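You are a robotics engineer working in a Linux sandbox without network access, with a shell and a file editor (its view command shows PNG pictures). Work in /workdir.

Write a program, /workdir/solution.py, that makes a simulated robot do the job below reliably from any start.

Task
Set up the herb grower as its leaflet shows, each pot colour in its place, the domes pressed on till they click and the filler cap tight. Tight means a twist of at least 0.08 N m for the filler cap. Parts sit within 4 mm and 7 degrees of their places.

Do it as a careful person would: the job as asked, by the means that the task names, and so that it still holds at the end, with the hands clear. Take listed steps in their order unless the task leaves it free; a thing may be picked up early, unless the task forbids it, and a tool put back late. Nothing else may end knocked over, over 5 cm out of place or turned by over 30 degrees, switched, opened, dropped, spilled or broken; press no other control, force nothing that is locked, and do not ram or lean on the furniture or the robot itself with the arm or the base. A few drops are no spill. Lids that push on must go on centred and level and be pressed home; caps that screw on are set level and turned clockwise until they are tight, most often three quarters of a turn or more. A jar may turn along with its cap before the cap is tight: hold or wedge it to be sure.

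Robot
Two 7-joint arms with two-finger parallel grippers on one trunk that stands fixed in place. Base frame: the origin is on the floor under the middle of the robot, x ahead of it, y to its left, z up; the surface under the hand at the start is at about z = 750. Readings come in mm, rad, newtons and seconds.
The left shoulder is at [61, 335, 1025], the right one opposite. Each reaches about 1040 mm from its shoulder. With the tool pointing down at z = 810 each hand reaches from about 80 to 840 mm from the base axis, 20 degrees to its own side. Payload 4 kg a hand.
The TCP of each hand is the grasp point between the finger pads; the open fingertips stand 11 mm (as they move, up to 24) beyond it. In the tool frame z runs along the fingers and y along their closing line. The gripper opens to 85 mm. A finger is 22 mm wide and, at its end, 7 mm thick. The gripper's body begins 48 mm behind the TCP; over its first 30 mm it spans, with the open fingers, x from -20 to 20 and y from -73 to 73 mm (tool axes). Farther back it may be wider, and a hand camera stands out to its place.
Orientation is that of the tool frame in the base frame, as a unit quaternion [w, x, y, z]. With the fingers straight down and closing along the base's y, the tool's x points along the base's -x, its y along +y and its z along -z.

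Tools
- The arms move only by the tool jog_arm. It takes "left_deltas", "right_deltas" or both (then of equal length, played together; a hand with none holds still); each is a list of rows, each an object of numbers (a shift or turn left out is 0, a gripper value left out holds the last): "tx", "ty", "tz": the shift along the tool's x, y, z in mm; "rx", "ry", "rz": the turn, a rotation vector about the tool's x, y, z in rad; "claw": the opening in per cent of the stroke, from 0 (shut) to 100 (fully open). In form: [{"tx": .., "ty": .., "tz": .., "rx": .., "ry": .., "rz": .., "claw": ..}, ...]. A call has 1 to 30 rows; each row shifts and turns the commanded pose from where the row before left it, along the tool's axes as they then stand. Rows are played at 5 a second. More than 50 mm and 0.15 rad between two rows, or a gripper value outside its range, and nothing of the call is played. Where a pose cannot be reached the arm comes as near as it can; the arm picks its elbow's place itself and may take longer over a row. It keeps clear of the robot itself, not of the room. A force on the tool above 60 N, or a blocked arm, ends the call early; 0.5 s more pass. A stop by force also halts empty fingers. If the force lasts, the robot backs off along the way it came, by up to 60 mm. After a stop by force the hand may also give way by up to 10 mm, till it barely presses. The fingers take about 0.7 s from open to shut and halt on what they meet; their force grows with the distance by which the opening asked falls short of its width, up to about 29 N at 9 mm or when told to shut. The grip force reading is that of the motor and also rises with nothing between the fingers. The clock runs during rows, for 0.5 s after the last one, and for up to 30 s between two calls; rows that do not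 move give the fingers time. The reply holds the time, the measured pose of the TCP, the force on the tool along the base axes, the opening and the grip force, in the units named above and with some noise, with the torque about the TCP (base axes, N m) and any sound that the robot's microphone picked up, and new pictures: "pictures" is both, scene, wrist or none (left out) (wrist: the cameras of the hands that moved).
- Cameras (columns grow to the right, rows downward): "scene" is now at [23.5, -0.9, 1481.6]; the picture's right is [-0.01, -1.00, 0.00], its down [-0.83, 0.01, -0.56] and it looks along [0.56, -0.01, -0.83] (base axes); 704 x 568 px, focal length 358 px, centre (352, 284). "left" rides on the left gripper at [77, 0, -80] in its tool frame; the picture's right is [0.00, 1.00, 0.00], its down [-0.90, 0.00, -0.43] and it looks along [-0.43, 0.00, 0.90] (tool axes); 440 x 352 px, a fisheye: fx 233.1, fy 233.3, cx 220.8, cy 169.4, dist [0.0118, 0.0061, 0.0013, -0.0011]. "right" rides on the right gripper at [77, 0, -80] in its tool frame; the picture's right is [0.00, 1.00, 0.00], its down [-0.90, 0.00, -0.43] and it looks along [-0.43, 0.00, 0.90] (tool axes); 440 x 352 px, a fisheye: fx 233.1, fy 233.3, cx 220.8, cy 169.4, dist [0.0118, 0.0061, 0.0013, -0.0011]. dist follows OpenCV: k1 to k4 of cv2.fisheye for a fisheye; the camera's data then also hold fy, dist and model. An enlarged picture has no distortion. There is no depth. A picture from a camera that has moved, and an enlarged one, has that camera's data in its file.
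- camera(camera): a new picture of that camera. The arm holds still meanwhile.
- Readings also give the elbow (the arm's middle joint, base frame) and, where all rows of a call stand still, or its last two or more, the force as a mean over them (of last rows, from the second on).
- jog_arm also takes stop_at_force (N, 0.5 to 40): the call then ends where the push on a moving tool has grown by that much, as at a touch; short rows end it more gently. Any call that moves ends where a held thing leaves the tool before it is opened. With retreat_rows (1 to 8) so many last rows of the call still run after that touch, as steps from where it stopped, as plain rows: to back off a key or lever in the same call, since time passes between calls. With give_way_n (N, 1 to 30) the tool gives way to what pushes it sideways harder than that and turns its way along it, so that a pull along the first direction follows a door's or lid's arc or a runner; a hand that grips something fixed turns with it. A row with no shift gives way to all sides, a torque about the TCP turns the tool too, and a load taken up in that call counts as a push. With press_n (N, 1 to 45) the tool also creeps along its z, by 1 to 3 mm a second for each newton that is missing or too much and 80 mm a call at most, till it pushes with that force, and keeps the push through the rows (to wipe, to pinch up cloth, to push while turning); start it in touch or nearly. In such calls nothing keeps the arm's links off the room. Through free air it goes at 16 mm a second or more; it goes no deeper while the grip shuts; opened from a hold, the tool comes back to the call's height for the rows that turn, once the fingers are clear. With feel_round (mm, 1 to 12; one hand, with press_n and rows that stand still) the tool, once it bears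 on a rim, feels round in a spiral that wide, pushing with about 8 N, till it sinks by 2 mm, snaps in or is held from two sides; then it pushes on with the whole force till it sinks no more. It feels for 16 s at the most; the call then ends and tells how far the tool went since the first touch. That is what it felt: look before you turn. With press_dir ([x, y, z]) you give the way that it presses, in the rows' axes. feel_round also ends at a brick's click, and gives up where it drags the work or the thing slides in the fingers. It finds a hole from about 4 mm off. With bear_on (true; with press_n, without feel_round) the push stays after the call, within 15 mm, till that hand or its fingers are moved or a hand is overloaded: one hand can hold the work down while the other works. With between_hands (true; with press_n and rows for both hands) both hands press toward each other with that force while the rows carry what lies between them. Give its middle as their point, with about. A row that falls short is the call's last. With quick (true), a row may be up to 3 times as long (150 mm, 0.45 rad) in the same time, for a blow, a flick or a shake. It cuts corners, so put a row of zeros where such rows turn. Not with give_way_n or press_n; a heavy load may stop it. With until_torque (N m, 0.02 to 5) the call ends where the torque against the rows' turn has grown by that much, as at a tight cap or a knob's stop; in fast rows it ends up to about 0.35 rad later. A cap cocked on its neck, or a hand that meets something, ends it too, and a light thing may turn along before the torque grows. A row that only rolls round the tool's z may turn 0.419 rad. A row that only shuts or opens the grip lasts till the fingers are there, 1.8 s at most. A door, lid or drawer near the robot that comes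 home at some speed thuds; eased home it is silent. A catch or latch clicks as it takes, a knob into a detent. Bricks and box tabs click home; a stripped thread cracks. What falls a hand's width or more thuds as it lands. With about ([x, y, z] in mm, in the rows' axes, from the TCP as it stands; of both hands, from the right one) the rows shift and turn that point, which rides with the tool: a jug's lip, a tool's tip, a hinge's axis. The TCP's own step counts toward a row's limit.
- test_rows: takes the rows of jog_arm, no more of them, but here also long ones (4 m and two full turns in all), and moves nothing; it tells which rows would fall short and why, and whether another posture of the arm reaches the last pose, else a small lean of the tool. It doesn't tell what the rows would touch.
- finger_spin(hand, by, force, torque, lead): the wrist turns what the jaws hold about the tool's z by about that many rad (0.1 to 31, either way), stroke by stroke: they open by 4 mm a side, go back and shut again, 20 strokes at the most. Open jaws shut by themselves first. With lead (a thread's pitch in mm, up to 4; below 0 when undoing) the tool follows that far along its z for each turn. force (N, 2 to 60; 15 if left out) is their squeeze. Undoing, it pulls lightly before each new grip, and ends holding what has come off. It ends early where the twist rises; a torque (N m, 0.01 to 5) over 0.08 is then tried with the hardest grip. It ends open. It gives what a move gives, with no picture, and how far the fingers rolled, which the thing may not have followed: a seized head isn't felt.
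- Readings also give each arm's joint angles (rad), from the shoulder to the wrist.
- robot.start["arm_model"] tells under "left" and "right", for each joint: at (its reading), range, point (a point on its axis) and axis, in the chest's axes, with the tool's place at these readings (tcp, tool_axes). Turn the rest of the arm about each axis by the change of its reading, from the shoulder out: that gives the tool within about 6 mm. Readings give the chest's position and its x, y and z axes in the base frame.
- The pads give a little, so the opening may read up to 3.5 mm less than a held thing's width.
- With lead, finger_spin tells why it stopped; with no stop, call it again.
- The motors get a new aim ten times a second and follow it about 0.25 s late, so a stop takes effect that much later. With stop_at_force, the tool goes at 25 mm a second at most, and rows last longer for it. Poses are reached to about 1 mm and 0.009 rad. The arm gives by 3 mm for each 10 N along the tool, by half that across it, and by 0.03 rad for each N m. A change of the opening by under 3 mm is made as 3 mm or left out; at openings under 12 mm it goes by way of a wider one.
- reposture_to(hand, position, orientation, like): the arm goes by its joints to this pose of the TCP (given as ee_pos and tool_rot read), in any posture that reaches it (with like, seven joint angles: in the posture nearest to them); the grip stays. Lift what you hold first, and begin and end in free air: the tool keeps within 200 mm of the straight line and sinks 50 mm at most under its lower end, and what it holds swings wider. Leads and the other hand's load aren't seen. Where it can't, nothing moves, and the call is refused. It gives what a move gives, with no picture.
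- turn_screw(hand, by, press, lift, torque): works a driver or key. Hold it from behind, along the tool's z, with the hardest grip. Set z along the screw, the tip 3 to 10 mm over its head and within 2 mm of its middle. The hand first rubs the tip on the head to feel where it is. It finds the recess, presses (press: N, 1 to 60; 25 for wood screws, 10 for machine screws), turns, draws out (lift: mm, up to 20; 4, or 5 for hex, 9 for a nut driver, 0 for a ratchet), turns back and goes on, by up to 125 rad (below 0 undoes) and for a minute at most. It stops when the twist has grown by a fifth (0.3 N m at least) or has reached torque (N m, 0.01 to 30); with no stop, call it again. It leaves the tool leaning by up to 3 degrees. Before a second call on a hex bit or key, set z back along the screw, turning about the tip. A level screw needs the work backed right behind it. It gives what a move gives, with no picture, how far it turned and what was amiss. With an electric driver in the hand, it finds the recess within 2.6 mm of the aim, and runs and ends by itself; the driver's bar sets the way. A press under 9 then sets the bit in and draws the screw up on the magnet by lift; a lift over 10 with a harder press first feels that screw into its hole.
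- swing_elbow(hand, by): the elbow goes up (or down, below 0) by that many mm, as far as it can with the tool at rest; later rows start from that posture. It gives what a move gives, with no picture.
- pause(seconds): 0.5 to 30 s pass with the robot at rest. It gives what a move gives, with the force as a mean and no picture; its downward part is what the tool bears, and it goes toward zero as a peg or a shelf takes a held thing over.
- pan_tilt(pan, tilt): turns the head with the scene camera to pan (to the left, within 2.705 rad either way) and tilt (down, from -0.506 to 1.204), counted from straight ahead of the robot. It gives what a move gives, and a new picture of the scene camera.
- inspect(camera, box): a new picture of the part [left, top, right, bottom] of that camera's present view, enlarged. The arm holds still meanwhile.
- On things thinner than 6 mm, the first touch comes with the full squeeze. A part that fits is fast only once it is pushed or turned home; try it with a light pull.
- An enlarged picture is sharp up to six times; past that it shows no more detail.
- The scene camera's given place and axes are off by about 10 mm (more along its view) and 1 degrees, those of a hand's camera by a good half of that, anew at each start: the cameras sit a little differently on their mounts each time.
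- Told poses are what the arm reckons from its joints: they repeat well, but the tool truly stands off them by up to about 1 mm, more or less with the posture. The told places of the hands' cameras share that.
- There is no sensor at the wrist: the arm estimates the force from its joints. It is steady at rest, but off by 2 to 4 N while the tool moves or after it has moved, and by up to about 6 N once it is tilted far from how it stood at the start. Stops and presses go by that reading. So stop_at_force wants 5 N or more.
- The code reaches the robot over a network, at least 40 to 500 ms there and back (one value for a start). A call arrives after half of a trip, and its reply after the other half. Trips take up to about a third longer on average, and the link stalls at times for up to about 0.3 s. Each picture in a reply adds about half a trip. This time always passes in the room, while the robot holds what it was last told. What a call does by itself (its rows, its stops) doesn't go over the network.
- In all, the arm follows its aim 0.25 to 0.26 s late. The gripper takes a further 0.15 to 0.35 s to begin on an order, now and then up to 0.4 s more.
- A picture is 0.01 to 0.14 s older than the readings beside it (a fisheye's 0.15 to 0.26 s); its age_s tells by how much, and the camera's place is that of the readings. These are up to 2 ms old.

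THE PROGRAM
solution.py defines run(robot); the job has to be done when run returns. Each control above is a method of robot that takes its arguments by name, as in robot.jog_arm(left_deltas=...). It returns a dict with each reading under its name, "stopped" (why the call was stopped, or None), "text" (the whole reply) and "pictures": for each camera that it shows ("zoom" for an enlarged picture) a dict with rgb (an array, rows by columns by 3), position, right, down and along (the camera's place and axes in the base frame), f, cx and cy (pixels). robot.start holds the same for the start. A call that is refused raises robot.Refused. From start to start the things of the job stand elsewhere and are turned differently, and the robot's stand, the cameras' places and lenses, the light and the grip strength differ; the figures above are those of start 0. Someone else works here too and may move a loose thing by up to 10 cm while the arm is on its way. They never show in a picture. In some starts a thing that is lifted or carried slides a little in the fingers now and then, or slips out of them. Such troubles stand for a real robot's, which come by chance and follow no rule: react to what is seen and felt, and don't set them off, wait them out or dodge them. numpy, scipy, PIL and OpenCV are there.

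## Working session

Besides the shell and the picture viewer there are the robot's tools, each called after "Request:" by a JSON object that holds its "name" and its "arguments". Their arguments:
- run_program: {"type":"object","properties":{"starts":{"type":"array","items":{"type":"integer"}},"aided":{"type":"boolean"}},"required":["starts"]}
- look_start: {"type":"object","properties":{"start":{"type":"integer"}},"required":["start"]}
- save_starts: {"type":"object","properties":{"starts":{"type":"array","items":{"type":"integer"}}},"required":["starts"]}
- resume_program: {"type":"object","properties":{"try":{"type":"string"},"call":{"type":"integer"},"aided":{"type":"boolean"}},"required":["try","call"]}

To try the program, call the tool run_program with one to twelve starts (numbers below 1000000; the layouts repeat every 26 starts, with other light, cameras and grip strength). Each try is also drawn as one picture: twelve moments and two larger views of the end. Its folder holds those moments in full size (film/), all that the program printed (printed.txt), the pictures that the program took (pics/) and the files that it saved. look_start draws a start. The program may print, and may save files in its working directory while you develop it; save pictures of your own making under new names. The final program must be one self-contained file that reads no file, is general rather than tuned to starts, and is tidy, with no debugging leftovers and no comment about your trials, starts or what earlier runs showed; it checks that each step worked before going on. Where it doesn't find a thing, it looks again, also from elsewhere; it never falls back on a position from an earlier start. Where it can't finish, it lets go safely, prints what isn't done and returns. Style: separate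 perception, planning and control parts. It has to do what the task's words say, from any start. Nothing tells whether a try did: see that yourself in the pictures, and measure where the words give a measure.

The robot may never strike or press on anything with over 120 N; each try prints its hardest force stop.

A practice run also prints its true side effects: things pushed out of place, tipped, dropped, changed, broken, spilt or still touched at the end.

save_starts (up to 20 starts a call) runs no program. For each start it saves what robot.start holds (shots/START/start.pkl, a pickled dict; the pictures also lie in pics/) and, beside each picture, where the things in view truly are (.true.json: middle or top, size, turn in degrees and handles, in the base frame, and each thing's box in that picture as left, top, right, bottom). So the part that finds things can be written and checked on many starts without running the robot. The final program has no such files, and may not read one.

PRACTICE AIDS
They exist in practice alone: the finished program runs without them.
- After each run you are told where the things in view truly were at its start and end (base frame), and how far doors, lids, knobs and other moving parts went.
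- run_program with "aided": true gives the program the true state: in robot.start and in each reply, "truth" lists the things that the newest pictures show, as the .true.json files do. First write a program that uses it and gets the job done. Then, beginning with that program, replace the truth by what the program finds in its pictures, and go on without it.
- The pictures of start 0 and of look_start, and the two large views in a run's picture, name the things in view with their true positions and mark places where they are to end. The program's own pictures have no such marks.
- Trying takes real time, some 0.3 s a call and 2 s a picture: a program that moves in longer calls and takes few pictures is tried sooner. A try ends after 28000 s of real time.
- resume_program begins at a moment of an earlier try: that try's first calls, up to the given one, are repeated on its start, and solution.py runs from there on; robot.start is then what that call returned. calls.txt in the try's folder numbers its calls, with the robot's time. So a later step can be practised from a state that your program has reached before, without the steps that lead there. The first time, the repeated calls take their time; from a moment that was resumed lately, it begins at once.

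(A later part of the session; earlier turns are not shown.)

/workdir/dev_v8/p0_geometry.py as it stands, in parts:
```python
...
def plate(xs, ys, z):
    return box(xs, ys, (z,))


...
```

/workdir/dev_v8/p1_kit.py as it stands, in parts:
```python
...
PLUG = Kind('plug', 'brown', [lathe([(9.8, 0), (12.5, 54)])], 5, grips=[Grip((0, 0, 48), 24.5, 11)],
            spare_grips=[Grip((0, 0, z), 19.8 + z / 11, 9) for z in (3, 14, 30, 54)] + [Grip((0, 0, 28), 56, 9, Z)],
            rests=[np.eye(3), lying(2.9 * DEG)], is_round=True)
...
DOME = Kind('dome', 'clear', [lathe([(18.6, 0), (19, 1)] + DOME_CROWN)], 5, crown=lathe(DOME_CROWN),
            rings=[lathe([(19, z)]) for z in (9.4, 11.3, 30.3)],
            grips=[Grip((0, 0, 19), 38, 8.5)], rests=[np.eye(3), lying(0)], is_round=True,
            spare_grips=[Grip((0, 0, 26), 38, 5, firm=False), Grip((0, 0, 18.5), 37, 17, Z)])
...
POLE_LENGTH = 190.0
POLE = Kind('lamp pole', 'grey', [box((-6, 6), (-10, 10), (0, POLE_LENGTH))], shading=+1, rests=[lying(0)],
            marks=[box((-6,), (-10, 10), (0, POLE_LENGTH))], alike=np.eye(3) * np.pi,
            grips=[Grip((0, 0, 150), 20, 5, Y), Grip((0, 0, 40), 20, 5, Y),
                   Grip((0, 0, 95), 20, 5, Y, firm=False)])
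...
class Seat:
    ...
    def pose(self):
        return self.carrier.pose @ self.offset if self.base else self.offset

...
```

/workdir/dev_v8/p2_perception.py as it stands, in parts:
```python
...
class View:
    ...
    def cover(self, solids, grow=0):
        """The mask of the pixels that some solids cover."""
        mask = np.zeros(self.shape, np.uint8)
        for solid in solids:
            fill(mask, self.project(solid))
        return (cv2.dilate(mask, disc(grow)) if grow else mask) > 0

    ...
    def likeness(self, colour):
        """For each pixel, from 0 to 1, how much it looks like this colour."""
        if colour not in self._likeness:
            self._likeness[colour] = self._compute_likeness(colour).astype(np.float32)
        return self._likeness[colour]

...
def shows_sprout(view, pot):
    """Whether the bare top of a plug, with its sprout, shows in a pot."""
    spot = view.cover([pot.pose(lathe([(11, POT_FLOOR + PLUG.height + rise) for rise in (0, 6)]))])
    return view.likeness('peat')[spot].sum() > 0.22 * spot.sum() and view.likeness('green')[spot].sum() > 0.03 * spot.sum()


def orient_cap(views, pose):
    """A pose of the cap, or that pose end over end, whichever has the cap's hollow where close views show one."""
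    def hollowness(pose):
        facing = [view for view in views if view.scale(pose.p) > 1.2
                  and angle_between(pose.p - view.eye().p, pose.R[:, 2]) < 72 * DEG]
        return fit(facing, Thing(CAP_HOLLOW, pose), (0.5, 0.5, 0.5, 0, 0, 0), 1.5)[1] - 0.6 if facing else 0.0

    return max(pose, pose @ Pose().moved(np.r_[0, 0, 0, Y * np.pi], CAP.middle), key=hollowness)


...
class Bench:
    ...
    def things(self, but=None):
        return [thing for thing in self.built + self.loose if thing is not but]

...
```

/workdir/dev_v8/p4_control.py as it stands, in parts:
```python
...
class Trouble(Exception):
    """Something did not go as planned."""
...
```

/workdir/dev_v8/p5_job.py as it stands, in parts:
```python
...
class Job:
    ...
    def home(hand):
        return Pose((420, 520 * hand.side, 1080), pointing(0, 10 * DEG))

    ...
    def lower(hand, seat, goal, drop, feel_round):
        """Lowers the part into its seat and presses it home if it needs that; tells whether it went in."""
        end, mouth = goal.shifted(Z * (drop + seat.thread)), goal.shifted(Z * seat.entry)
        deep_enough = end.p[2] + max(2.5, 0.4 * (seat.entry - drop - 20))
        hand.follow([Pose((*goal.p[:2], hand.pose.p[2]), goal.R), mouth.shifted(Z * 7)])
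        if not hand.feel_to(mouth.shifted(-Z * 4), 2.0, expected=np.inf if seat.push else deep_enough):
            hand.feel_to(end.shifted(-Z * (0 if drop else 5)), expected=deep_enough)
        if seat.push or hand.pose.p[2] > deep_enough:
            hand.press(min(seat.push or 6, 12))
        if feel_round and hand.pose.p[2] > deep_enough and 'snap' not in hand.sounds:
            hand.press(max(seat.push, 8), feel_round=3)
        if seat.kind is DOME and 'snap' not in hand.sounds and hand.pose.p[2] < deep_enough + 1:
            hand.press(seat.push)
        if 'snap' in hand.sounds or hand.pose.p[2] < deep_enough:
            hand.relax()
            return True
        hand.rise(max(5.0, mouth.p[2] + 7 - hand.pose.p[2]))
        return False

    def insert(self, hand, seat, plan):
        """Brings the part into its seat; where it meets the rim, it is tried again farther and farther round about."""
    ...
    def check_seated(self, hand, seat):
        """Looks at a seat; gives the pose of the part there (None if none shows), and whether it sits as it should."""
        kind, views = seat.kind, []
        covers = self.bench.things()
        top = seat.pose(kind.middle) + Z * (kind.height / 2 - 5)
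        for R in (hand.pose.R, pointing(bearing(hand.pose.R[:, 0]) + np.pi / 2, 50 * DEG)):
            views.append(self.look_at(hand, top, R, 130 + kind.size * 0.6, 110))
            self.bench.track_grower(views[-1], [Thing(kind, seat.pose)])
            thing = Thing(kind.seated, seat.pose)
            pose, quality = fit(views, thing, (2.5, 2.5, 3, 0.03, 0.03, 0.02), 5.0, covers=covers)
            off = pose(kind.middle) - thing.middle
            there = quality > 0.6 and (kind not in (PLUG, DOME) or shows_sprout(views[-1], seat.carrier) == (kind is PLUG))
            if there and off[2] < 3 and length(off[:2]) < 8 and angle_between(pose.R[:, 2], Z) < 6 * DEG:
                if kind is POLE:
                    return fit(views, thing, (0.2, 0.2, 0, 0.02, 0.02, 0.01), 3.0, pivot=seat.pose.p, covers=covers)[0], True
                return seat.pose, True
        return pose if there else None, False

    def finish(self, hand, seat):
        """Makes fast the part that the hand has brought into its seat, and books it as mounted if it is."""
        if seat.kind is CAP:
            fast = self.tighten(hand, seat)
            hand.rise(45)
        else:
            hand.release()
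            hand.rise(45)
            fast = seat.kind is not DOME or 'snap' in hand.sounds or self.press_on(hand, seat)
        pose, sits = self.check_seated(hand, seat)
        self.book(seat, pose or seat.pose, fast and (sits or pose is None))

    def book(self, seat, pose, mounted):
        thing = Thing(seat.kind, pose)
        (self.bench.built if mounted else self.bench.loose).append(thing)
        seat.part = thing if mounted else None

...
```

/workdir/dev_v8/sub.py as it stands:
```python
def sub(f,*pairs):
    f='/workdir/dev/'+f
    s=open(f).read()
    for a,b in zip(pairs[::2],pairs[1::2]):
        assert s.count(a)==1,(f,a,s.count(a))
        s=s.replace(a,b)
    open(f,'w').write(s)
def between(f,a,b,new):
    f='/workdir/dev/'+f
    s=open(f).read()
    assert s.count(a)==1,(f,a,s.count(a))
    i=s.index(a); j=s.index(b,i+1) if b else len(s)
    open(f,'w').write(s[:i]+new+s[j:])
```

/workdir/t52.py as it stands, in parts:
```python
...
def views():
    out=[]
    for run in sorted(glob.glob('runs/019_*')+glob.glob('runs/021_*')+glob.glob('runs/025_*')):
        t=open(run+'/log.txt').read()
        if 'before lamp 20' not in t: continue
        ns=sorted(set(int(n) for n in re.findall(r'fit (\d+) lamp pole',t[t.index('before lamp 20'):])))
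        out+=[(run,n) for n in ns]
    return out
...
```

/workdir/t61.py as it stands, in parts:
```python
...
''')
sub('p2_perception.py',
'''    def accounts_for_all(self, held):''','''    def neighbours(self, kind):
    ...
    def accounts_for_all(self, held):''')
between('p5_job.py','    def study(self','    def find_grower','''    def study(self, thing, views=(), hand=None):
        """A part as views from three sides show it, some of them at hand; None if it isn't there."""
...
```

```bash
cd /workdir; python3 - <<'E'
import sys; sys.path.insert(0,'dev')
from sub import *
sub('p2_perception.py','''def orient_cap(views, pose):''','''def shows_in_seat(view, seat, pose, quality):
    """Whether a fit of this quality means that a part is in its seat; some outlines are easily met by other things."""
    if seat.kind is POLE:
        top = view.cover([pose(plate((-5, 5), (-9, 9), POLE_LENGTH))])
        return quality > 0.45 and view.likeness('grey')[top].sum() > 0.7 * top.sum()
    return quality > 0.6 and (seat.kind not in (PLUG, DOME) or shows_sprout(view, seat.carrier) == (seat.kind is PLUG))


def orient_cap(views, pose):''')
sub('p5_job.py','''there = quality > 0.6 and (kind not in (PLUG, DOME) or shows_sprout(views[-1], seat.carrier) == (kind is PLUG))''','''there = shows_in_seat(views[-1], seat, pose, quality)''',
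'''        """Makes fast the part that the hand has brought into its seat, and books it as mounted if it is."""''',
'''        """Makes fast the part that the hand has brought into its seat, and books it as mounted if it is.

        It has to be seen there, unless it was felt to go home.
        """''',
'''        self.book(seat, pose or seat.pose, fast and (sits or pose is None))
''','''        if pose or seat.push:
            self.book(seat, pose or seat.pose, fast and (sits or not pose))
''',
'''        if feel_round and hand.pose.p[2] > deep_enough and 'snap' not in hand.sounds:''',
'''        if hand.pose.p[2] < end.p[2] - 14:
            raise Trouble(f'nothing is there to take the {seat.kind.name}')
        if feel_round and hand.pose.p[2] > deep_enough and 'snap' not in hand.sounds:''')
E
grep -n "686\|>>\|test_rows" runs/031_start129/log.txt | cut -c1-330 | sed -n 10,40p
```

```text
239: 341.8   plan plug [686.6   6.  761.2] 4.5s cost 35.1 side 1 pick [691.4   8.1 772.7] yaw 23 tilt 5 gap 68 drop 0.0 -> STOP [579.1 155.  772.7] yaw -100 tilt 5
263: 379.2 >> The plug is in place.
265: 379.2   plan plug [686.6   6.  761.2] 4.3s cost 35.9 side 1 pick [691.4   8.1 772.7] yaw 23 tilt 5 gap 68 drop 9.0 -> STOP [689.8 160.6 768.6] yaw 169 tilt -24
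291: 422.1 >> The plug is in place.
293: 422.1   plan plug [686.6   6.  761.2] 3.7s cost 35.1 side 1 pick [691.4   8.1 772.7] yaw 23 tilt 5 gap 68 drop 0.0 -> STOP [579.1 154.1 772.7] yaw -100 tilt 5
316: 451.1 >> The plug is in place.
318: 451.1   plan plug [686.6   6.  761.2] 3.4s cost 35.1 side 1 pick [691.4   8.1 772.7] yaw 23 tilt 5 gap 68 drop 0.0 -> STOP [579.1 154.7 772.7] yaw -100 tilt 5
341: 480.1 >> The plug is in place.
343: 480.1   plan plug [686.6   6.  761.2] 3.7s cost 35.1 side 1 pick [691.4   8.1 772.7] yaw 23 tilt 5 gap 68 drop 0.0 -> STOP [579.1 154.8 772.7] yaw -100 tilt 5
347: 499.9   #304 jog_ l 16  [686.3  73.7 858.4] yaw -90 tilt 55 F [1.8, -0.5, 0.1] g 85.1 q [-0.4  1.6 -1.7  1.1  0.9  1.1  1.1]  
348: 499.9     study [299, 302, 305] 3.7s plug [686.6   6.  761.2] -> [686.2   5.9 761.2] tilt 87 bottom 750.0 0.78 true-err [ 1.2 -0.1  0.2] tilt 87 yaw 33.0
349: 499.9   plan plug [686.2   5.9 761.2] 4.5s cost 35.1 side 1 pick [691.    8.  772.7] yaw 23 tilt 5 gap 68 drop 0.0 -> STOP [579.1 154.8 772.7] yaw -100 tilt 5
354: 520.8     study [308, 311, 314] 4.0s plug [685.9   5.8 761.2] -> [686.    6.1 761.2] tilt 87 bottom 750.0 0.79 true-err [1.  0.1 0.2] tilt 87 yaw 33.0
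355: 520.8   plan plug [686.    6.1 761.2] 4.6s cost 35.1 side 1 pick [690.8   8.2 772.7] yaw 23 tilt 5 gap 68 drop 0.0 -> STOP [579.1 154.8 772.7] yaw -100 tilt 5
356: 520.8   #315 test_rows left hand would fall short: row 28, 29, 30 (row 28: joint 4 at its end (1 is at the shoulder); short by 4.0 mm and 0.035 rad; no clear posture reaches the last pose from here; it does with the tool turned by [-0.105, -0.244, -0.017] rad about the base axes)
359: 538.9   #319 test_rows left hand would fall short: row 12 (row 12: joint 4 at its end (1 is at the shoulder); short by 21.0 mm and 0.0 rad; no clear posture reaches the last pose from here; it does with the tool turned by [-0.105, -0.244, -0.017] rad about the base axes)
360: 538.9 >> Trying another way: the left arm does not reach [ 691.    8. 1014.].
361: 538.9   plan plug [686.    6.1 761.2] 4.4s cost 36.4 side -1 pick [690.8   8.2 772.7] yaw 23 tilt 5 gap 68 drop 13.3 -> STOP [688.2 161.2 765.7] yaw 168 tilt -39
365: 553.6     study [322, 325, 328] 3.6s plug [686.    6.1 761.2] -> [686.    6.1 761.2] tilt 87 bottom 750.0 0.78 true-err [1.  0.1 0.2] tilt 87 yaw 33.0
366: 553.6   plan plug [686.    6.1 761.2] 4.3s cost 36.4 side -1 pick [690.9   8.2 772.7] yaw 23 tilt 5 gap 68 drop 13.3 -> STOP [688.2 161.2 765.7] yaw 168 tilt -39
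374: 580.7   #340 test_rows right hand would fall short: row 20 (row 20: joint 4 at its end (1 is at the shoulder); short by 8.0 mm and 0.07 rad; no clear posture reaches the last pose from here; it does with the tool turned by [0.105, -0.244, 0.0] rad about the base axes)
377: 593.9   #344 test_rows right hand would fall short: row 12 (row 12: joint 4 at its end (1 is at the shoulder); short by 18.0 mm and 0.0 rad; no clear posture reaches the last pose from here; it does with the tool turned by [0.105, -0.244, 0.0] rad about the base axes)
378: 593.9 >> Trying another way: the right arm does not reach [ 690.    8. 1014.].
384: 614.9     study [349, 352, 355] 4.4s plug [685.5   5.7 761.2] -> [686.1   6.2 761.2] tilt 87 bottom 750.0 0.78 true-err [1.1 0.2 0.2] tilt 87 yaw 33.0
385: 614.9   plan plug [686.1   6.2 761.2] 4.8s cost 38.1 side 1 pick [690.9   8.2 772.7] yaw 23 tilt 5 gap 68 drop 0.0 -> STOP [579.1 154.8 772.7] yaw -100 tilt 5
387: 628.7     notice [358] 0.4s plug [686.1   6.  761.2] tilt 87 0.73
389: 636.6   #363 jog_ l 16  [686.2  73.2 858.9] yaw -90 tilt 55 F [-0.9, 2.4, 2.2] g 85.1 q [-0.4  1.7 -1.7  1.1  0.9  1.1  1.1]  
390: 636.6     study [358, 361, 364] 3.8s plug [686.1   6.  761.2] -> [686.1   6.2 761.2] tilt 87 bottom 750.0 0.80 true-err [1.1 0.2 0.2] tilt 87 yaw 33.0
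391: 636.6   plan plug [686.1   6.2 761.2] 4.5s cost 38.1 side 1 pick [690.9   8.3 772.7] yaw 23 tilt 5 gap 68 drop 0.0 -> STOP [579.1 154.8 772.7] yaw -100 tilt 5
392: 636.6   #365 test_rows left hand would fall short: row 28, 29, 30 (row 28: joint 4 at its end (1 is at the shoulder); short by 3.0 mm and 0.035 rad; no clear posture reaches the last pose from here; it does with the tool turned by [-0.105, -0.244, -0.017] rad about the base axes)
395: 654.2   #369 test_rows left hand would fall short: row 12 (row 12: joint 4 at its end (1 is at the shoulder); short by 22.0 mm and 0.0 rad; no clear posture reaches the last pose from here; it does with the tool turned by [-0.105, -0.244, -0.017] rad about the base axes)
```

View /workdir/runs/031_start129/map.png

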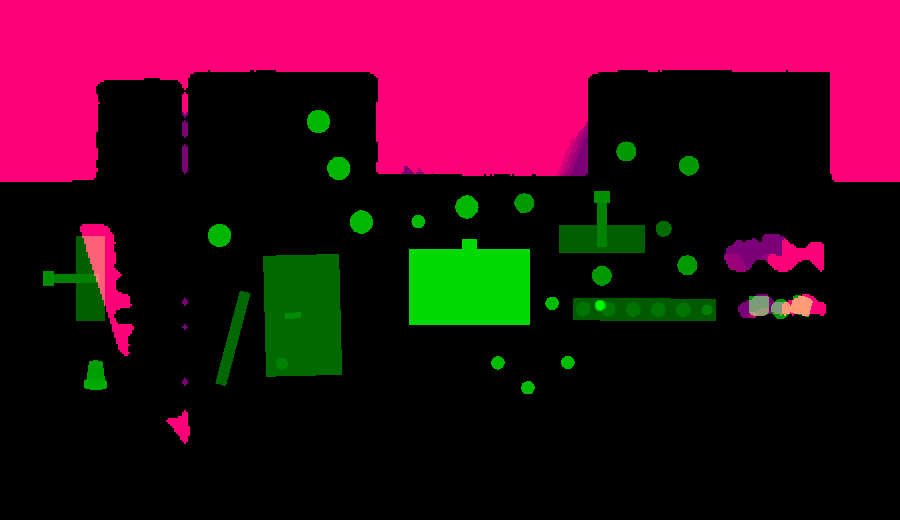

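```bash
cd /workdir; cat raw.py; grep -n "FORCED\|>>\|study\|plan \|notice" runs/031_start133/log.txt | cut -c1-260 | sed -n '/FORCED DROP of dome/,$p' | head -50; python3 raw.py 031_start131:653 031_start131:656 031_start131:659 031_start130:531 031_start130:534 031_start136:577
```

```text
import sys
exec(open('/workdir/dev/load.py').read())
# raw.py run:n ... : montage of raw views
ims=[]
for a in sys.argv[1:]:
    run,n=a.split(':'); N=nums(run); n=min(N,key=lambda k:abs(k-int(n))); v=lv(run,n); im=cv2.resize(v.raw[...,::-1],(480,480)); cv2.putText(im,run[-3:]+' %d'%n,(4,16),0,.6,(0,0,255),2); ims.append(im)
while len(ims)%3: ims.append(ims[0]*0)
cv2.imwrite('/workdir/tmp/a.png',np.vstack([np.hstack(ims[i:i+3]) for i in range(0,len(ims),3)]))
458: 648.2 FORCED DROP of dome at [-71. -72. 145.]
461: 654.2 >> Looking again: the dome left the fingers.
470: 664.9     notice [411] 0.3s 
477: 677.3     notice [414, 417, 420] 4.4s lamp pole [500.6 454.8 756. ] tilt 90 0.96
491: 677.3   plan dome [ 649.1 -509.2  768.5] 0.7s cost 2.4 side -1 pick [ 650.5 -504.   785.7] yaw 75 tilt -25 gap 64 drop 0.0 -> seat [535.9  -3.3 864. ] yaw -45 tilt -25
493: 686.4     notice [423] 0.8s dome [ 649.9 -508.6  768.5] 0.97; lamp pole [ 467.3 -973.4  756. ] tilt 90 0.56
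495: 686.4   plan dome [ 649.9 -508.6  768.5] 0.7s cost 2.4 side -1 pick [ 651.3 -503.4  785.7] yaw 75 tilt -25 gap 64 drop 0.0 -> seat [535.9  -3.3 864. ] yaw -45 tilt -25
516: 716.3 >> The dome is in place.
521: 723.7     study [445, 448, 451] 3.3s dome [ 822.6 -206.7  768.5] -> None
522: 723.7 >> Starting this step anew: no grasp on a dome is free.
530: 743.6     notice [456, 459, 462] 3.4s lamp pole [500.6 454.8 756. ] tilt 90 0.96
550: 762.1     notice [467, 470, 473, 476] 8.6s lamp pole [500.9 454.9 756. ] tilt 90 0.97
567: 784.3     notice [481, 484, 487, 490] 7.6s lamp pole [500.9 454.9 756. ] tilt 90 0.97
581: 784.3   plan dome [889.8  20.4 768.5] 101.6s cost 35.2 side -1 pick [881.4  15.6 783.5] yaw 30 tilt 50 gap 64 drop 0.0 -> STOP [ 422.5 -248.5  783.5] yaw 105 tilt 50
586: 824.9     study [495, 498, 501] 2.3s dome [889.8  20.4 768.5] -> None
589: 836.1     notice [506] 0.6s 
591: 840.0     notice [509] 0.4s 
596: 853.1     study [513, 516, 519] 3.1s dome [ 527.4 -775.4  768.5] -> None
597: 853.1 >> Starting this step anew: no grasp on a dome is free.
605: 871.2     notice [524, 527, 530] 4.0s lamp pole [500.9 454.9 756. ] tilt 90 0.97
626: 889.9     notice [535, 538, 541, 544] 8.6s lamp pole [500.7 454.7 756. ] tilt 90 0.97
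647: 916.8     notice [550, 553, 556, 559] 10.1s lamp pole [500.7 454.7 756. ] tilt 90 0.97
667: 941.2     notice [564, 567, 570, 573] 5.7s lamp pole [501.2 454.7 756. ] tilt 90 0.97
686: 960.9     notice [578, 581, 584, 587] 9.6s lamp pole [501.2 454.7 756. ] tilt 90 0.97
705: 980.8     study [590, 593, 596] 5.9s dome [ 422.4 -116.3  768.5] -> [ 421.2 -118.9  768.5] tilt 180 bottom 750.0 0.68 true-err [0.2 0.1 0.5] tilt 180 yaw -53.0
706: 980.8   plan dome [ 421.2 -118.9  768.5] 13.2s cost 4.3 side -1 pick [ 416.7 -111.1  783.3] yaw 120 tilt -45 gap 64 drop 11.7 -> STOP [ 423.3 -134.8  776.6] yaw 133 tilt 37
708:1003.4     notice [599] 0.1s dome [ 421.2 -119.1  768.5] tilt 180 0.79
711:1010.2     study [599, 602, 605] 4.1s dome [ 421.2 -119.1  768.5] -> [ 421.4 -118.8  768.5] tilt 180 bottom 750.0 0.68 true-err [0.4 0.2 0.5] tilt 180 yaw -53.0
712:1010.2   plan dome [ 421.4 -118.8  768.5] 6.4s cost 4.3 side -1 pick [ 416.9 -111.   783.3] yaw 120 tilt -45 gap 64 drop 11.7 -> STOP [ 423.3 -134.8  776.6] yaw 133 tilt 37
721:1039.5   plan dome [ 420.1 -119.1  769. ] 0.4s cost 5.3 side -1 pick [ 415.  -110.3  783.5] yaw -60 tilt 50 gap 64 drop 0.3 -> seat [542.9 -89.8 857. ] yaw -45 tilt -40
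724:1047.6     notice [619] 0.2s dome [412.8 -85.9 768.5] 0.62
726:1050.1     notice [622] 0.2s dome [412.8 -87.2 768.5] 0.79
727:1050.1   plan dome [412.8 -87.2 768.5] 1.1s cost 1.3 side -1 pick [412.8 -87.2 783.2] yaw 60 tilt 0 gap 64 drop 0.0 -> seat [532.6 -79.6 861.5] yaw 60 tilt 0
729:1056.2     notice [625] 0.2s 
731:1058.7     notice [628] 0.4s 
735:1070.6     study [631, 634, 637] 2.9s dome [ 527.7 -775.6  768.5] -> None
736:1070.6 >> Giving up: no grasp on a dome is free.
738:1077.1 >> Not in place: dome, filler cap, level float, lamp pole, lamp.
```

View /workdir/tmp/a.png

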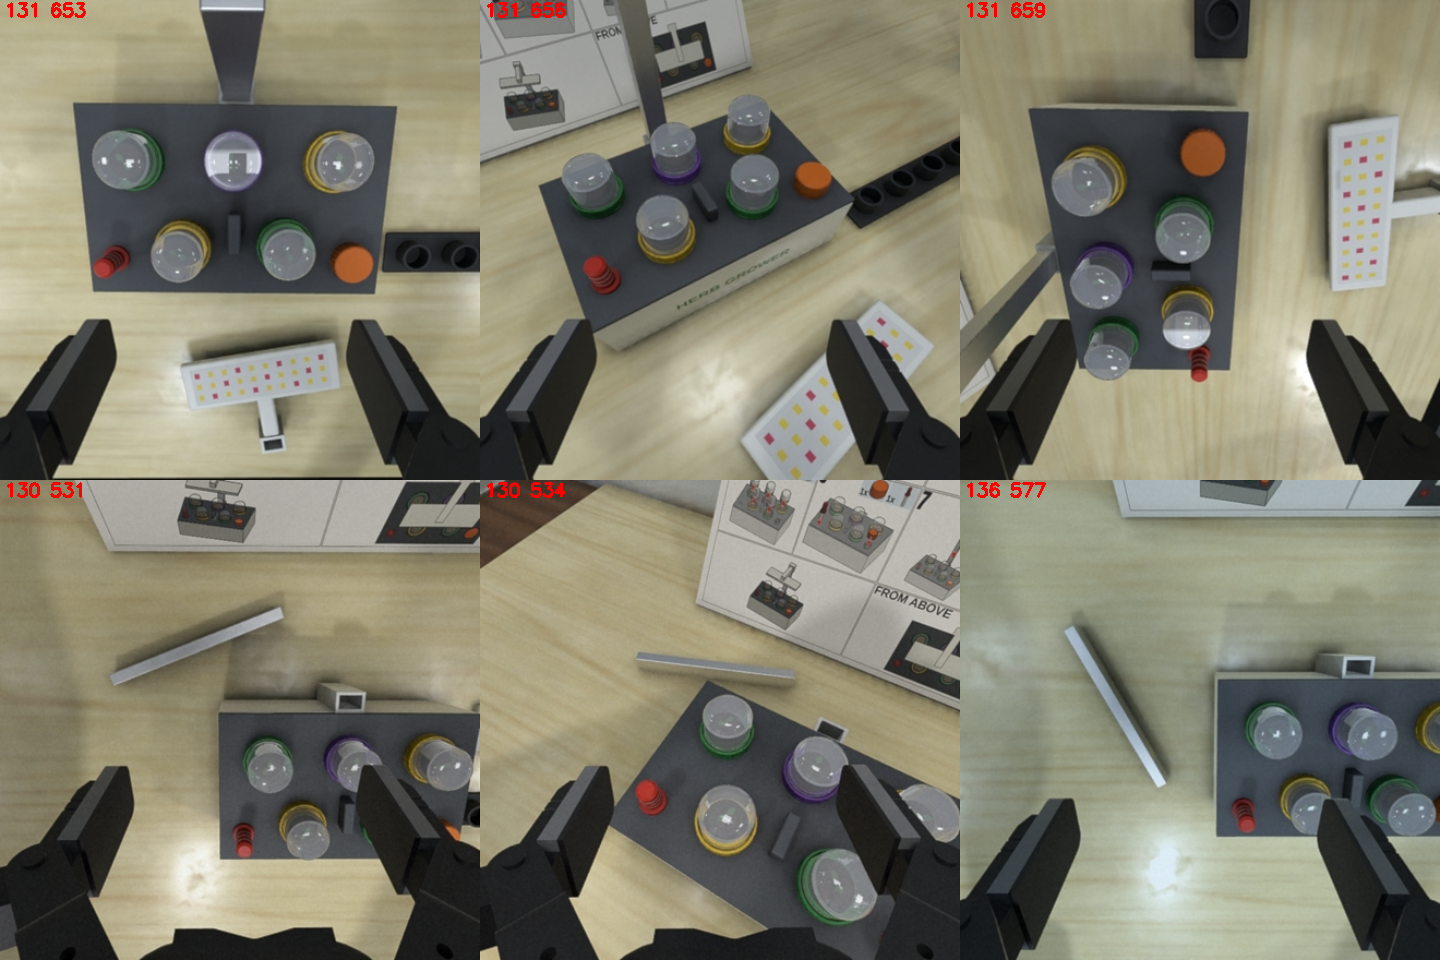

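```bash
cd /workdir; python3 raw.py 031_start133:411 031_start133:414 031_start133:599 031_start133:619 031_start133:622 031_start133:625 031_start133:628; for s in 128 135 138; do echo == $s; grep -n "FORCED\|>>\|study\|plan \|notice" runs/031_start$s/log.txt | cut -c1-230 | sed -n '/FORCED DROP of dome/,/filler cap/p' | grep -v "notice\|is in place" | head -24; done
```

```text
== 128
460: 743.1 FORCED DROP of dome at [-58. -34. 145.]
463: 750.5 >> Looking again: the dome left the fingers.
== 135
413: 524.9 FORCED DROP of dome at [  30. -117.  145.]
416: 529.7 >> Looking again: the dome left the fingers.
426: 539.3   plan dome [779.8  -2.5 768.5] 90.4s cost 34.0 side -1 pick [775.4  -7.  785.6] yaw 45 tilt 30 gap 64 drop 0.0 -> STOP [ 416.8 -495.3  785.6] yaw 60 tilt 30
427: 539.3   plan dome [ 905.3 -364.1  768.5] 0.4s cost 3.0 side -1 pick [ 897.6 -368.6  784.3] yaw 30 tilt 45 gap 64 drop 0.0 -> seat [ 598.1 -173.5  862.6] yaw 75 tilt 45
431: 572.2   plan dome [ 905.4 -364.5  768.5] 0.4s cost 3.0 side -1 pick [ 897.7 -369.   784.3] yaw 30 tilt 45 gap 64 drop 0.0 -> seat [ 598.1 -173.5  862.6] yaw 75 tilt 45
455: 600.2   plan dome [779.8  -2.5 768.5] 88.6s cost 34.0 side -1 pick [775.4  -7.  785.6] yaw 45 tilt 30 gap 64 drop 0.0 -> STOP [ 416.8 -495.6  785.6] yaw 60 tilt 30
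456: 600.2   plan dome [ 325.4 -450.8  768.5] 1.6s cost 1.9 side -1 pick [ 327.5 -451.4  784.7] yaw -15 tilt -10 gap 64 drop 0.0 -> seat [535.5 -48.5 863. ] yaw 45 tilt -10
460: 634.3   plan dome [ 325.1 -450.7  768.5] 1.5s cost 1.9 side -1 pick [ 327.2 -451.3  784.7] yaw -15 tilt -10 gap 64 drop 0.0 -> seat [535.5 -48.5 863. ] yaw 45 tilt -10
484: 663.2   plan dome [779.8  -2.5 768.5] 89.7s cost 34.0 side -1 pick [775.4  -7.  785.6] yaw 45 tilt 30 gap 64 drop 0.0 -> STOP [ 416.8 -495.9  785.6] yaw 60 tilt 30
489: 705.5     study [420, 423, 426] 3.2s dome [779.8  -2.5 768.5] -> None
== 138
468: 658.3 FORCED DROP of dome at [  -1. -270.   72.]
471: 663.3 >> Looking again: the dome left the fingers.
```

View /workdir/tmp/a.png

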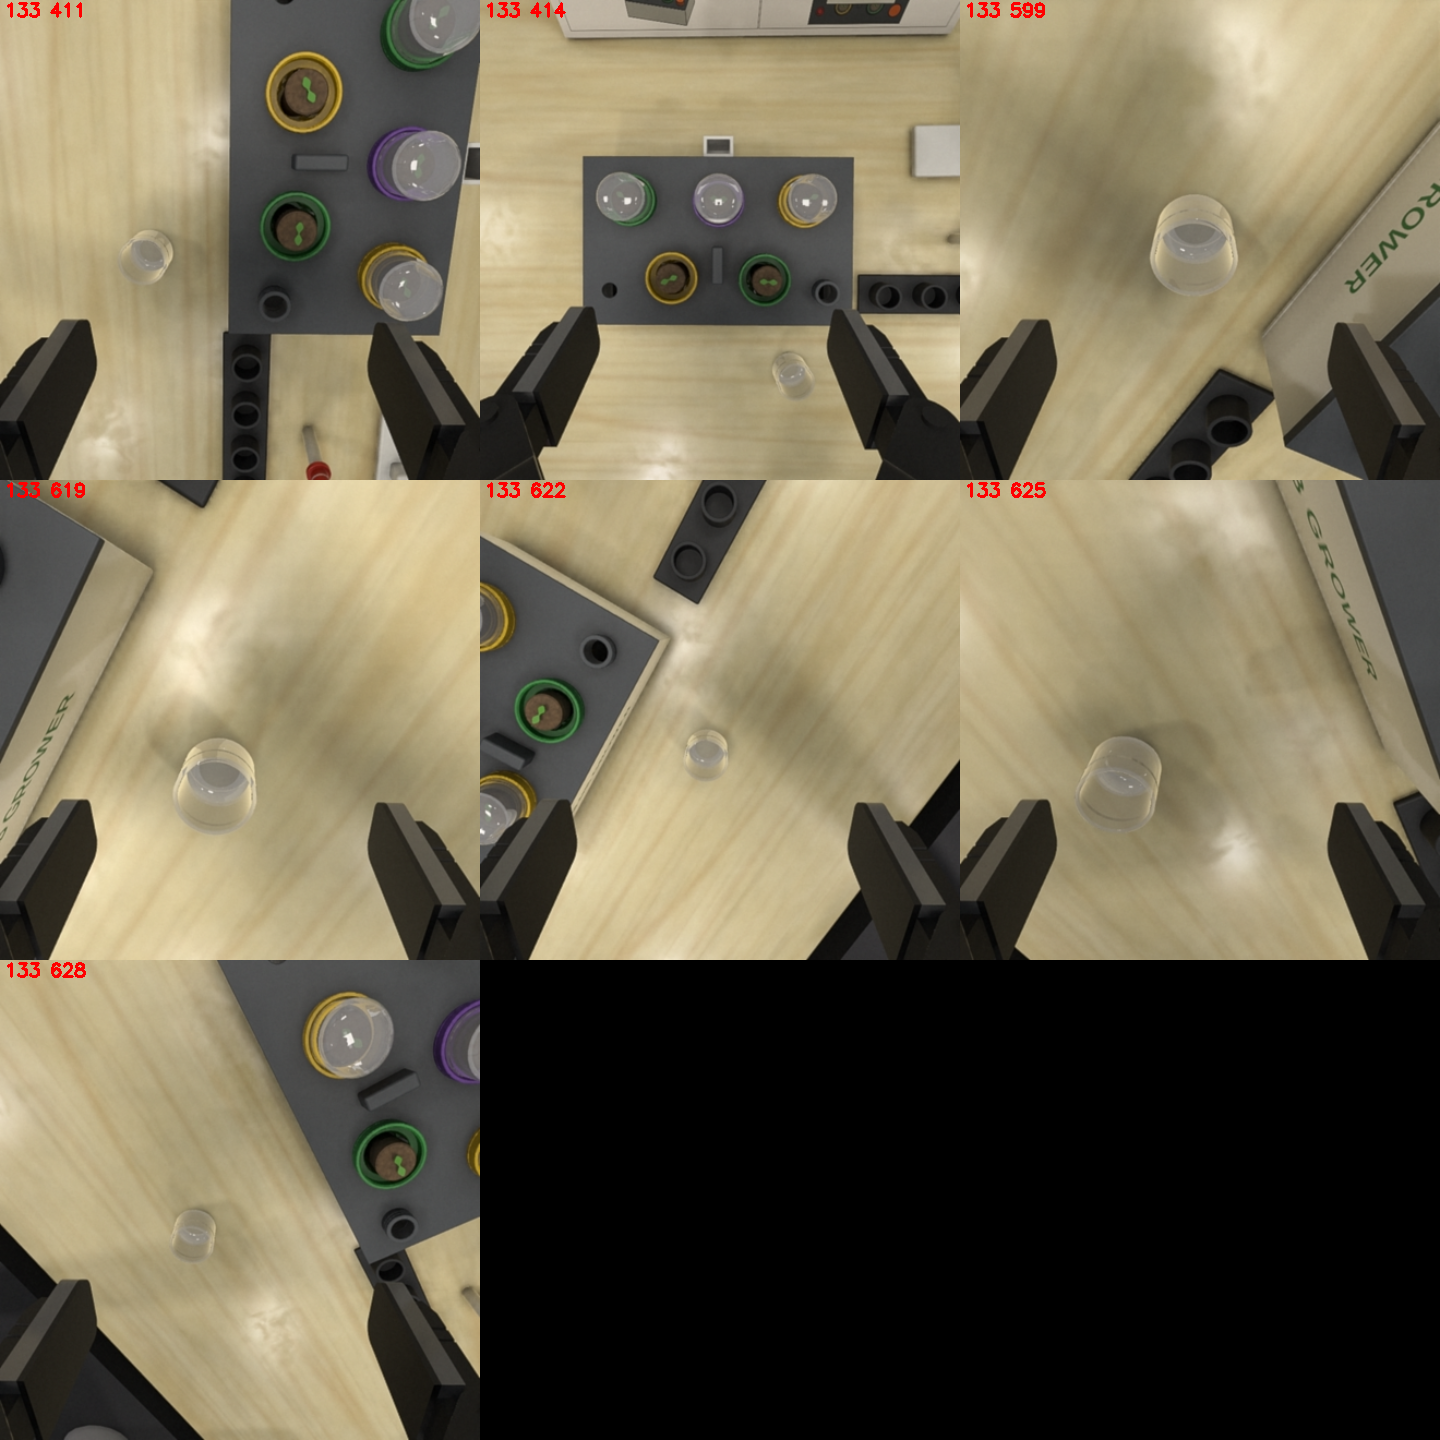

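```bash
cd /workdir; for s in 128 135 138; do echo == $s; grep -n "FORCED\|>>\|study\|plan \|before filler" runs/031_start$s/log.txt | cut -c1-210 | sed -n '/FORCED DROP of dome/,/before filler cap/p' | grep -v "is in place" | grep -v "cost 34\|cost 35" | head -30; done
```

```text
== 128
460: 743.1 FORCED DROP of dome at [-58. -34. 145.]
463: 750.5 >> Looking again: the dome left the fingers.
494: 780.9   plan dome [716.8 -32.5 768.5] 68.5s cost 33.9 side 1 pick [714.6 -28.8 785.6] yaw -60 tilt 20 gap 64 drop 0.0 -> STOP [577.8 335.1 785.6] yaw -60 tilt 20
498: 817.0     study [427, 430, 433] 3.2s dome [ 798.2 -110.3  768.5] -> None
502: 827.5     study [436, 439, 442] 4.3s dome [716.8 -32.5 768.5] -> [717.1 -33.  768.5] tilt 0 bottom 750.0 0.95 true-err [ 0.1 -0.   0.5] tilt 0 yaw -54.0
503: 827.5   plan dome [717.1 -33.  768.5] 81.6s cost 33.9 side -1 pick [714.9 -36.8 785.6] yaw 60 tilt 20 gap 64 drop 0.0 -> STOP [458.4 207.3 785.6] yaw 69 tilt 20
507: 860.1   plan dome [716.8 -32.7 768.5] 70.9s cost 33.9 side -1 pick [714.7 -36.4 785.6] yaw 60 tilt 20 gap 64 drop 0.0 -> STOP [458.4 207.3 785.6] yaw 69 tilt 20
518: 923.4   plan dome [459.8 212.2 768.5] 1.1s cost 1.3 side 1 pick [459.8 212.2 783.2] yaw -45 tilt 0 gap 64 drop 0.0 -> seat [533.2  51.2 861.5] yaw -60 tilt 0
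523: 932.3   plan dome [460.4 212.9 768.5] 1.1s cost 1.2 side 1 pick [460.4 212.9 783.2] yaw -45 tilt 0 gap 64 drop 0.0 -> seat [533.2  51.2 861.5] yaw -60 tilt 0
556: 984.8     study [492, 495, 498] 2.8s dome [764.  112.1 768.5] -> None
557: 984.8 >> Starting this step anew: no grasp on a dome is free.
598:1049.1   plan dome [422.  -33.6 768.5] 1.3s cost 1.5 side -1 pick [422.  -33.6 783.2] yaw 45 tilt 0 gap 64 drop 0.0 -> seat [534.5 -28.7 861.5] yaw 60 tilt -0
602:1061.2   plan dome [421.7 -36.7 768.5] 0.7s cost 1.5 side -1 pick [421.7 -36.7 783.2] yaw 45 tilt 0 gap 64 drop 0.0 -> seat [534.5 -28.7 861.5] yaw 60 tilt 0
745:1277.2 >> Putting the dome back: the dome does not go in.
760:1295.8   plan dome [421.5 -35.7 768.5] 1.5s cost 1.7 side -1 pick [421.5 -35.8 783.2] yaw 0 tilt 0 gap 64 drop 0.0 -> seat [533.4 -29.3 861.5] yaw 60 tilt 0
765:1311.0     study [691, 694, 697] 4.5s dome [419.2 -37.2 768.5] -> [420.5 -36.9 768.5] tilt 180 bottom 750.0 0.71 true-err [0.5 0.1 0.5] tilt 180 yaw -90.0
766:1311.0   plan dome [420.5 -36.9 768.5] 6.4s cost 5.0 side -1 pick [415.3 -27.9 781.5] yaw -60 tilt 55 gap 64 drop 10.2 -> STOP [422.3 -42.9 778.1] yaw -51 tilt -30
775:1341.7   plan dome [419.8 -29.  769. ] 0.4s cost 4.8 side -1 pick [415.5 -21.5 784.9] yaw 120 tilt -40 gap 64 drop 0.0 -> seat [529.4 -44.7 855.5] yaw 75 tilt 50
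780:1357.0     study [710, 713, 716] 5.2s dome [430.6 -23.  769. ] -> [430.8 -22.8 769. ] tilt 90 bottom 750.0 0.84 true-err [-0.2  0.2  0. ] tilt 90 yaw -152.0
781:1357.0   plan dome [430.8 -22.8 769. ] 0.2s cost 4.8 side -1 pick [426.7 -15.2 784.9] yaw 118 tilt -40 gap 64 drop 0.0 -> seat [529.4 -44.7 855.5] yaw 75 tilt 50
810:1421.0 == state 743 before filler cap 17
== 135
413: 524.9 FORCED DROP of dome at [  30. -117.  145.]
416: 529.7 >> Looking again: the dome left the fingers.
427: 539.3   plan dome [ 905.3 -364.1  768.5] 0.4s cost 3.0 side -1 pick [ 897.6 -368.6  784.3] yaw 30 tilt 45 gap 64 drop 0.0 -> seat [ 598.1 -173.5  862.6] yaw 75 tilt 45
431: 572.2   plan dome [ 905.4 -364.5  768.5] 0.4s cost 3.0 side -1 pick [ 897.7 -369.   784.3] yaw 30 tilt 45 gap 64 drop 0.0 -> seat [ 598.1 -173.5  862.6] yaw 75 tilt 45
456: 600.2   plan dome [ 325.4 -450.8  768.5] 1.6s cost 1.9 side -1 pick [ 327.5 -451.4  784.7] yaw -15 tilt -10 gap 64 drop 0.0 -> seat [535.5 -48.5 863. ] yaw 45 tilt -10
460: 634.3   plan dome [ 325.1 -450.7  768.5] 1.5s cost 1.9 side -1 pick [ 327.2 -451.3  784.7] yaw -15 tilt -10 gap 64 drop 0.0 -> seat [535.5 -48.5 863. ] yaw 45 tilt -10
489: 705.5     study [420, 423, 426] 3.2s dome [779.8  -2.5 768.5] -> None
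496: 731.0   plan dome [ 546.4 -354.9  768.5] 0.8s cost 1.1 side -1 pick [ 546.4 -354.9  783.2] yaw 30 tilt 0 gap 64 drop 0.0 -> seat [ 534.  -130.4  861.5] yaw 60 tilt -0
501: 741.9     study [438, 441, 444] 4.7s dome [ 543.6 -355.4  768.5] -> [ 545.  -354.2  774. ] tilt 0 bottom 755.4 0.82 
502: 741.9   plan dome [ 545.  -354.2  774. ] 0.8s cost 1.1 side -1 pick [ 545.  -354.2  788.7] yaw 15 tilt 0 gap 64 drop 0.0 -> seat [ 534.1 -130.5  861.5] yaw 48 tilt 0
609: 910.4 >> Putting the dome back: the dome does not go in.
624: 929.7   plan dome [ 545.4 -353.3  774. ] 0.8s cost 1.3 side -1 pick [ 545.4 -353.3  788.7] yaw -30 tilt 0 gap 64 drop 0.0 -> seat [ 534.3 -130.1  861.5] yaw 33 tilt -0
629: 944.2     study [560, 563, 566] 4.2s dome [ 541.5 -355.6  774. ] -> [ 541.7 -355.6  774.4] tilt 0 bottom 755.8 0.81 
630: 944.2   plan dome [ 541.7 -355.6  774.4] 0.9s cost 1.6 side -1 pick [ 542.6 -356.2  790. ] yaw -30 tilt -5 gap 64 drop 0.0 -> seat [ 534.7 -129.1  862.4] yaw 60 tilt -5
737:1110.4 >> Putting the dome back: the dome does not go in.
753:1130.6   plan dome [ 542.5 -355.5  774.4] 1.1s cost 1.7 side -1 pick [ 542.5 -355.5  789.1] yaw 165 tilt 0 gap 64 drop 0.0 -> seat [ 534.3 -130.   861.5] yaw 60 tilt -0
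758:1142.5     study [683, 686, 689] 4.1s dome [ 540.9 -350.9  774.4] -> [ 539.5 -351.1  770. ] tilt 172 bottom 750.9 0.73 
759:1142.5   plan dome [ 539.5 -351.1  770. ] 5.2s cost 3.4 side -1 pick [ 543.5 -358.2  785.5] yaw -60 tilt -40 gap 64 drop 11.5 -> STOP [ 422.  -354.2  776.2] yaw -67 tilt 40
768:1169.4   plan dome [ 419.4 -370.6  769. ] 0.3s cost 4.4 side -1 pick [ 419.4 -382.   781.4] yaw 90 tilt 60 gap 64 drop 0.3 -> seat [ 528.  -119.2  858.3] yaw 120 tilt -30
774:1184.5     study [703, 706, 709] 3.5s dome [ 412.1 -371.5  769. ] -> [ 412.4 -375.8  771.8] tilt 115 bottom 749.3 0.74 
775:1184.5   plan dome [ 412.4 -375.8  771.8] 2.5s cost 1.4 side -1 pick [ 412.5 -376.2  785.8] yaw 99 tilt 0 gap 64 drop 0.0 -> STOP [ 421.5 -364.5  781.7] yaw 92 tilt -25
784:1206.0   plan dome [ 419.6 -369.6  769. ] 0.3s cost 4.3 side -1 pick [ 419.6 -381.1  781.4] yaw 90 tilt 60 gap 64 drop 0.3 -> seat [ 528.  -119.3  858.3] yaw 120 tilt -30
789:1217.5     study [722, 725, 728] 3.3s dome [ 417.9 -368.9  769. ] -> [ 418.1 -369.3  769. ] tilt 90 bottom 750.0 0.71 
790:1217.5   plan dome [ 418.1 -369.3  769. ] 0.2s cost 4.4 side -1 pick [ 418.1 -380.7  781.4] yaw 90 tilt 60 gap 64 drop 0.3 -> seat [ 528.  -119.2  858.3] yaw 120 tilt -30
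819:1277.1 == state 755 before filler cap 17
== 138
468: 658.3 FORCED DROP of dome at [  -1. -270.   72.]
471: 663.3 >> Looking again: the dome left the fingers.
495: 696.9     study [421, 424, 427] 3.6s dome [ 609.3 -114.3  839. ] -> None
496: 696.9   plan dome [ 819.9 -113.4  768.5] 72.5s cost 33.8 side -1 pick [ 814.7 -114.8  785.7] yaw 15 tilt 25 gap 64 drop 0.0 -> STOP [ 694.8 -388.9  785.7] yaw -15 tilt 25
500: 735.0     study [430, 433, 436] 3.1s dome [ 819.9 -113.4  768.5] -> None
508: 752.5     study [445, 448, 451] 4.9s dome [ 603.1 -274.2  768.5] -> [ 601.  -274.2  768.5] tilt 180 bottom 750.0 0.64 
509: 752.5   plan dome [ 601.  -274.2  768.5] 9.6s cost 4.5 side -1 pick [ 598.7 -282.8  783.3] yaw -105 tilt -45 gap 64 drop 13.1 -> STOP [ 608.  -400.5  776.2] yaw 75 tilt 35
514: 776.4     study [454, 457, 460] 4.3s dome [ 601.5 -273.8  768.5] -> [ 601.  -274.3  768.5] tilt 180 bottom 750.0 0.65 
515: 776.4   plan dome [ 601.  -274.3  768.5] 8.2s cost 4.7 side -1 pick [ 598.6 -282.9  783.3] yaw -105 tilt -45 gap 64 drop 14.2 -> STOP [ 607.6 -400.2  775.8] yaw 77 tilt 33
526: 819.1   plan dome [ 621.  -388.2  769. ] 0.2s cost 4.7 side -1 pick [ 624.9 -381.5  785.3] yaw -121 tilt 35 gap 64 drop 0.0 -> seat [528.8 -46.  854.6] yaw -106 tilt -55
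534: 844.1   plan dome [ 680.7 -425.4  769. ] 1.6s cost 1.0 side -1 pick [ 680.9 -425.   783.2] yaw 57 tilt 0 gap 64 drop 0.0 -> STOP [ 700.  -389.8  783.2] yaw 90 tilt -0
539: 862.1     study [485, 488, 491] 4.6s dome [ 680.7 -426.2  769. ] -> [ 680.2 -425.4  769. ] tilt 90 bottom 750.0 0.66 
540: 862.1   plan dome [ 680.2 -425.4  769. ] 1.4s cost 1.0 side -1 pick [ 680.5 -424.9  783.2] yaw 58 tilt 0 gap 64 drop 0.0 -> STOP [ 700.  -389.8  783.2] yaw 90 tilt -0
549: 886.8   plan dome [ 700.4 -390.1  769. ] 0.2s cost 4.3 side -1 pick [ 700.4 -381.4  784.9] yaw -90 tilt 40 gap 64 drop 0.0 -> seat [529.2 -45.7 855.4] yaw -105 tilt -50
554: 899.8     study [504, 507, 510] 4.2s dome [ 701.7 -388.2  769. ] -> [ 701.5 -388.5  769. ] tilt 90 bottom 750.0 0.74 
555: 899.8   plan dome [ 701.5 -388.5  769. ] 0.2s cost 4.3 side -1 pick [ 701.4 -379.9  784.9] yaw -90 tilt 40 gap 64 drop 0.0 -> seat [529.2 -45.7 855.4] yaw -105 tilt -50
703:1124.5 >> Putting the dome back: the dome does not go in.
718:1149.8   plan dome [ 701.9 -388.9  769. ] 1.2s cost 2.8 side -1 pick [ 701.8 -380.2  784.9] yaw 90 tilt -40 gap 64 drop 0.0 -> STOP [ 696.  -376.   777.1] yaw -75 tilt 50
723:1163.9     study [667, 670, 673] 3.4s dome [ 702.6 -391.3  769. ] -> [ 702.5 -390.7  769. ] tilt 90 bottom 750.0 0.70 
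724:1163.9   plan dome [ 702.5 -390.7  769. ] 1.2s cost 2.8 side -1 pick [ 702.4 -382.1  784.9] yaw 91 tilt -40 gap 64 drop 0.0 -> STOP [ 695.9 -376.   777.1] yaw -75 tilt 50
734:1193.6   plan dome [ 700.1 -391.3  768.5] 1.0s cost 1.3 side -1 pick [ 700.1 -391.3  783.2] yaw 15 tilt 0 gap 64 drop 0.0 -> seat [534.5 -31.8 861.4] yaw 61 tilt -0
739:1207.3     study [687, 690, 693] 4.1s dome [ 699.7 -391.8  768.5] -> [ 700.  -391.6  768.5] tilt 0 bottom 750.0 0.88 
740:1207.3   plan dome [ 700.  -391.6  768.5] 0.9s cost 1.3 side -1 pick [ 700.  -391.6  783.2] yaw 15 tilt 0 gap 64 drop 0.0 -> seat [534.4 -31.9 861.4] yaw 63 tilt 0
761:1240.3 == state 711 before filler cap 17
```

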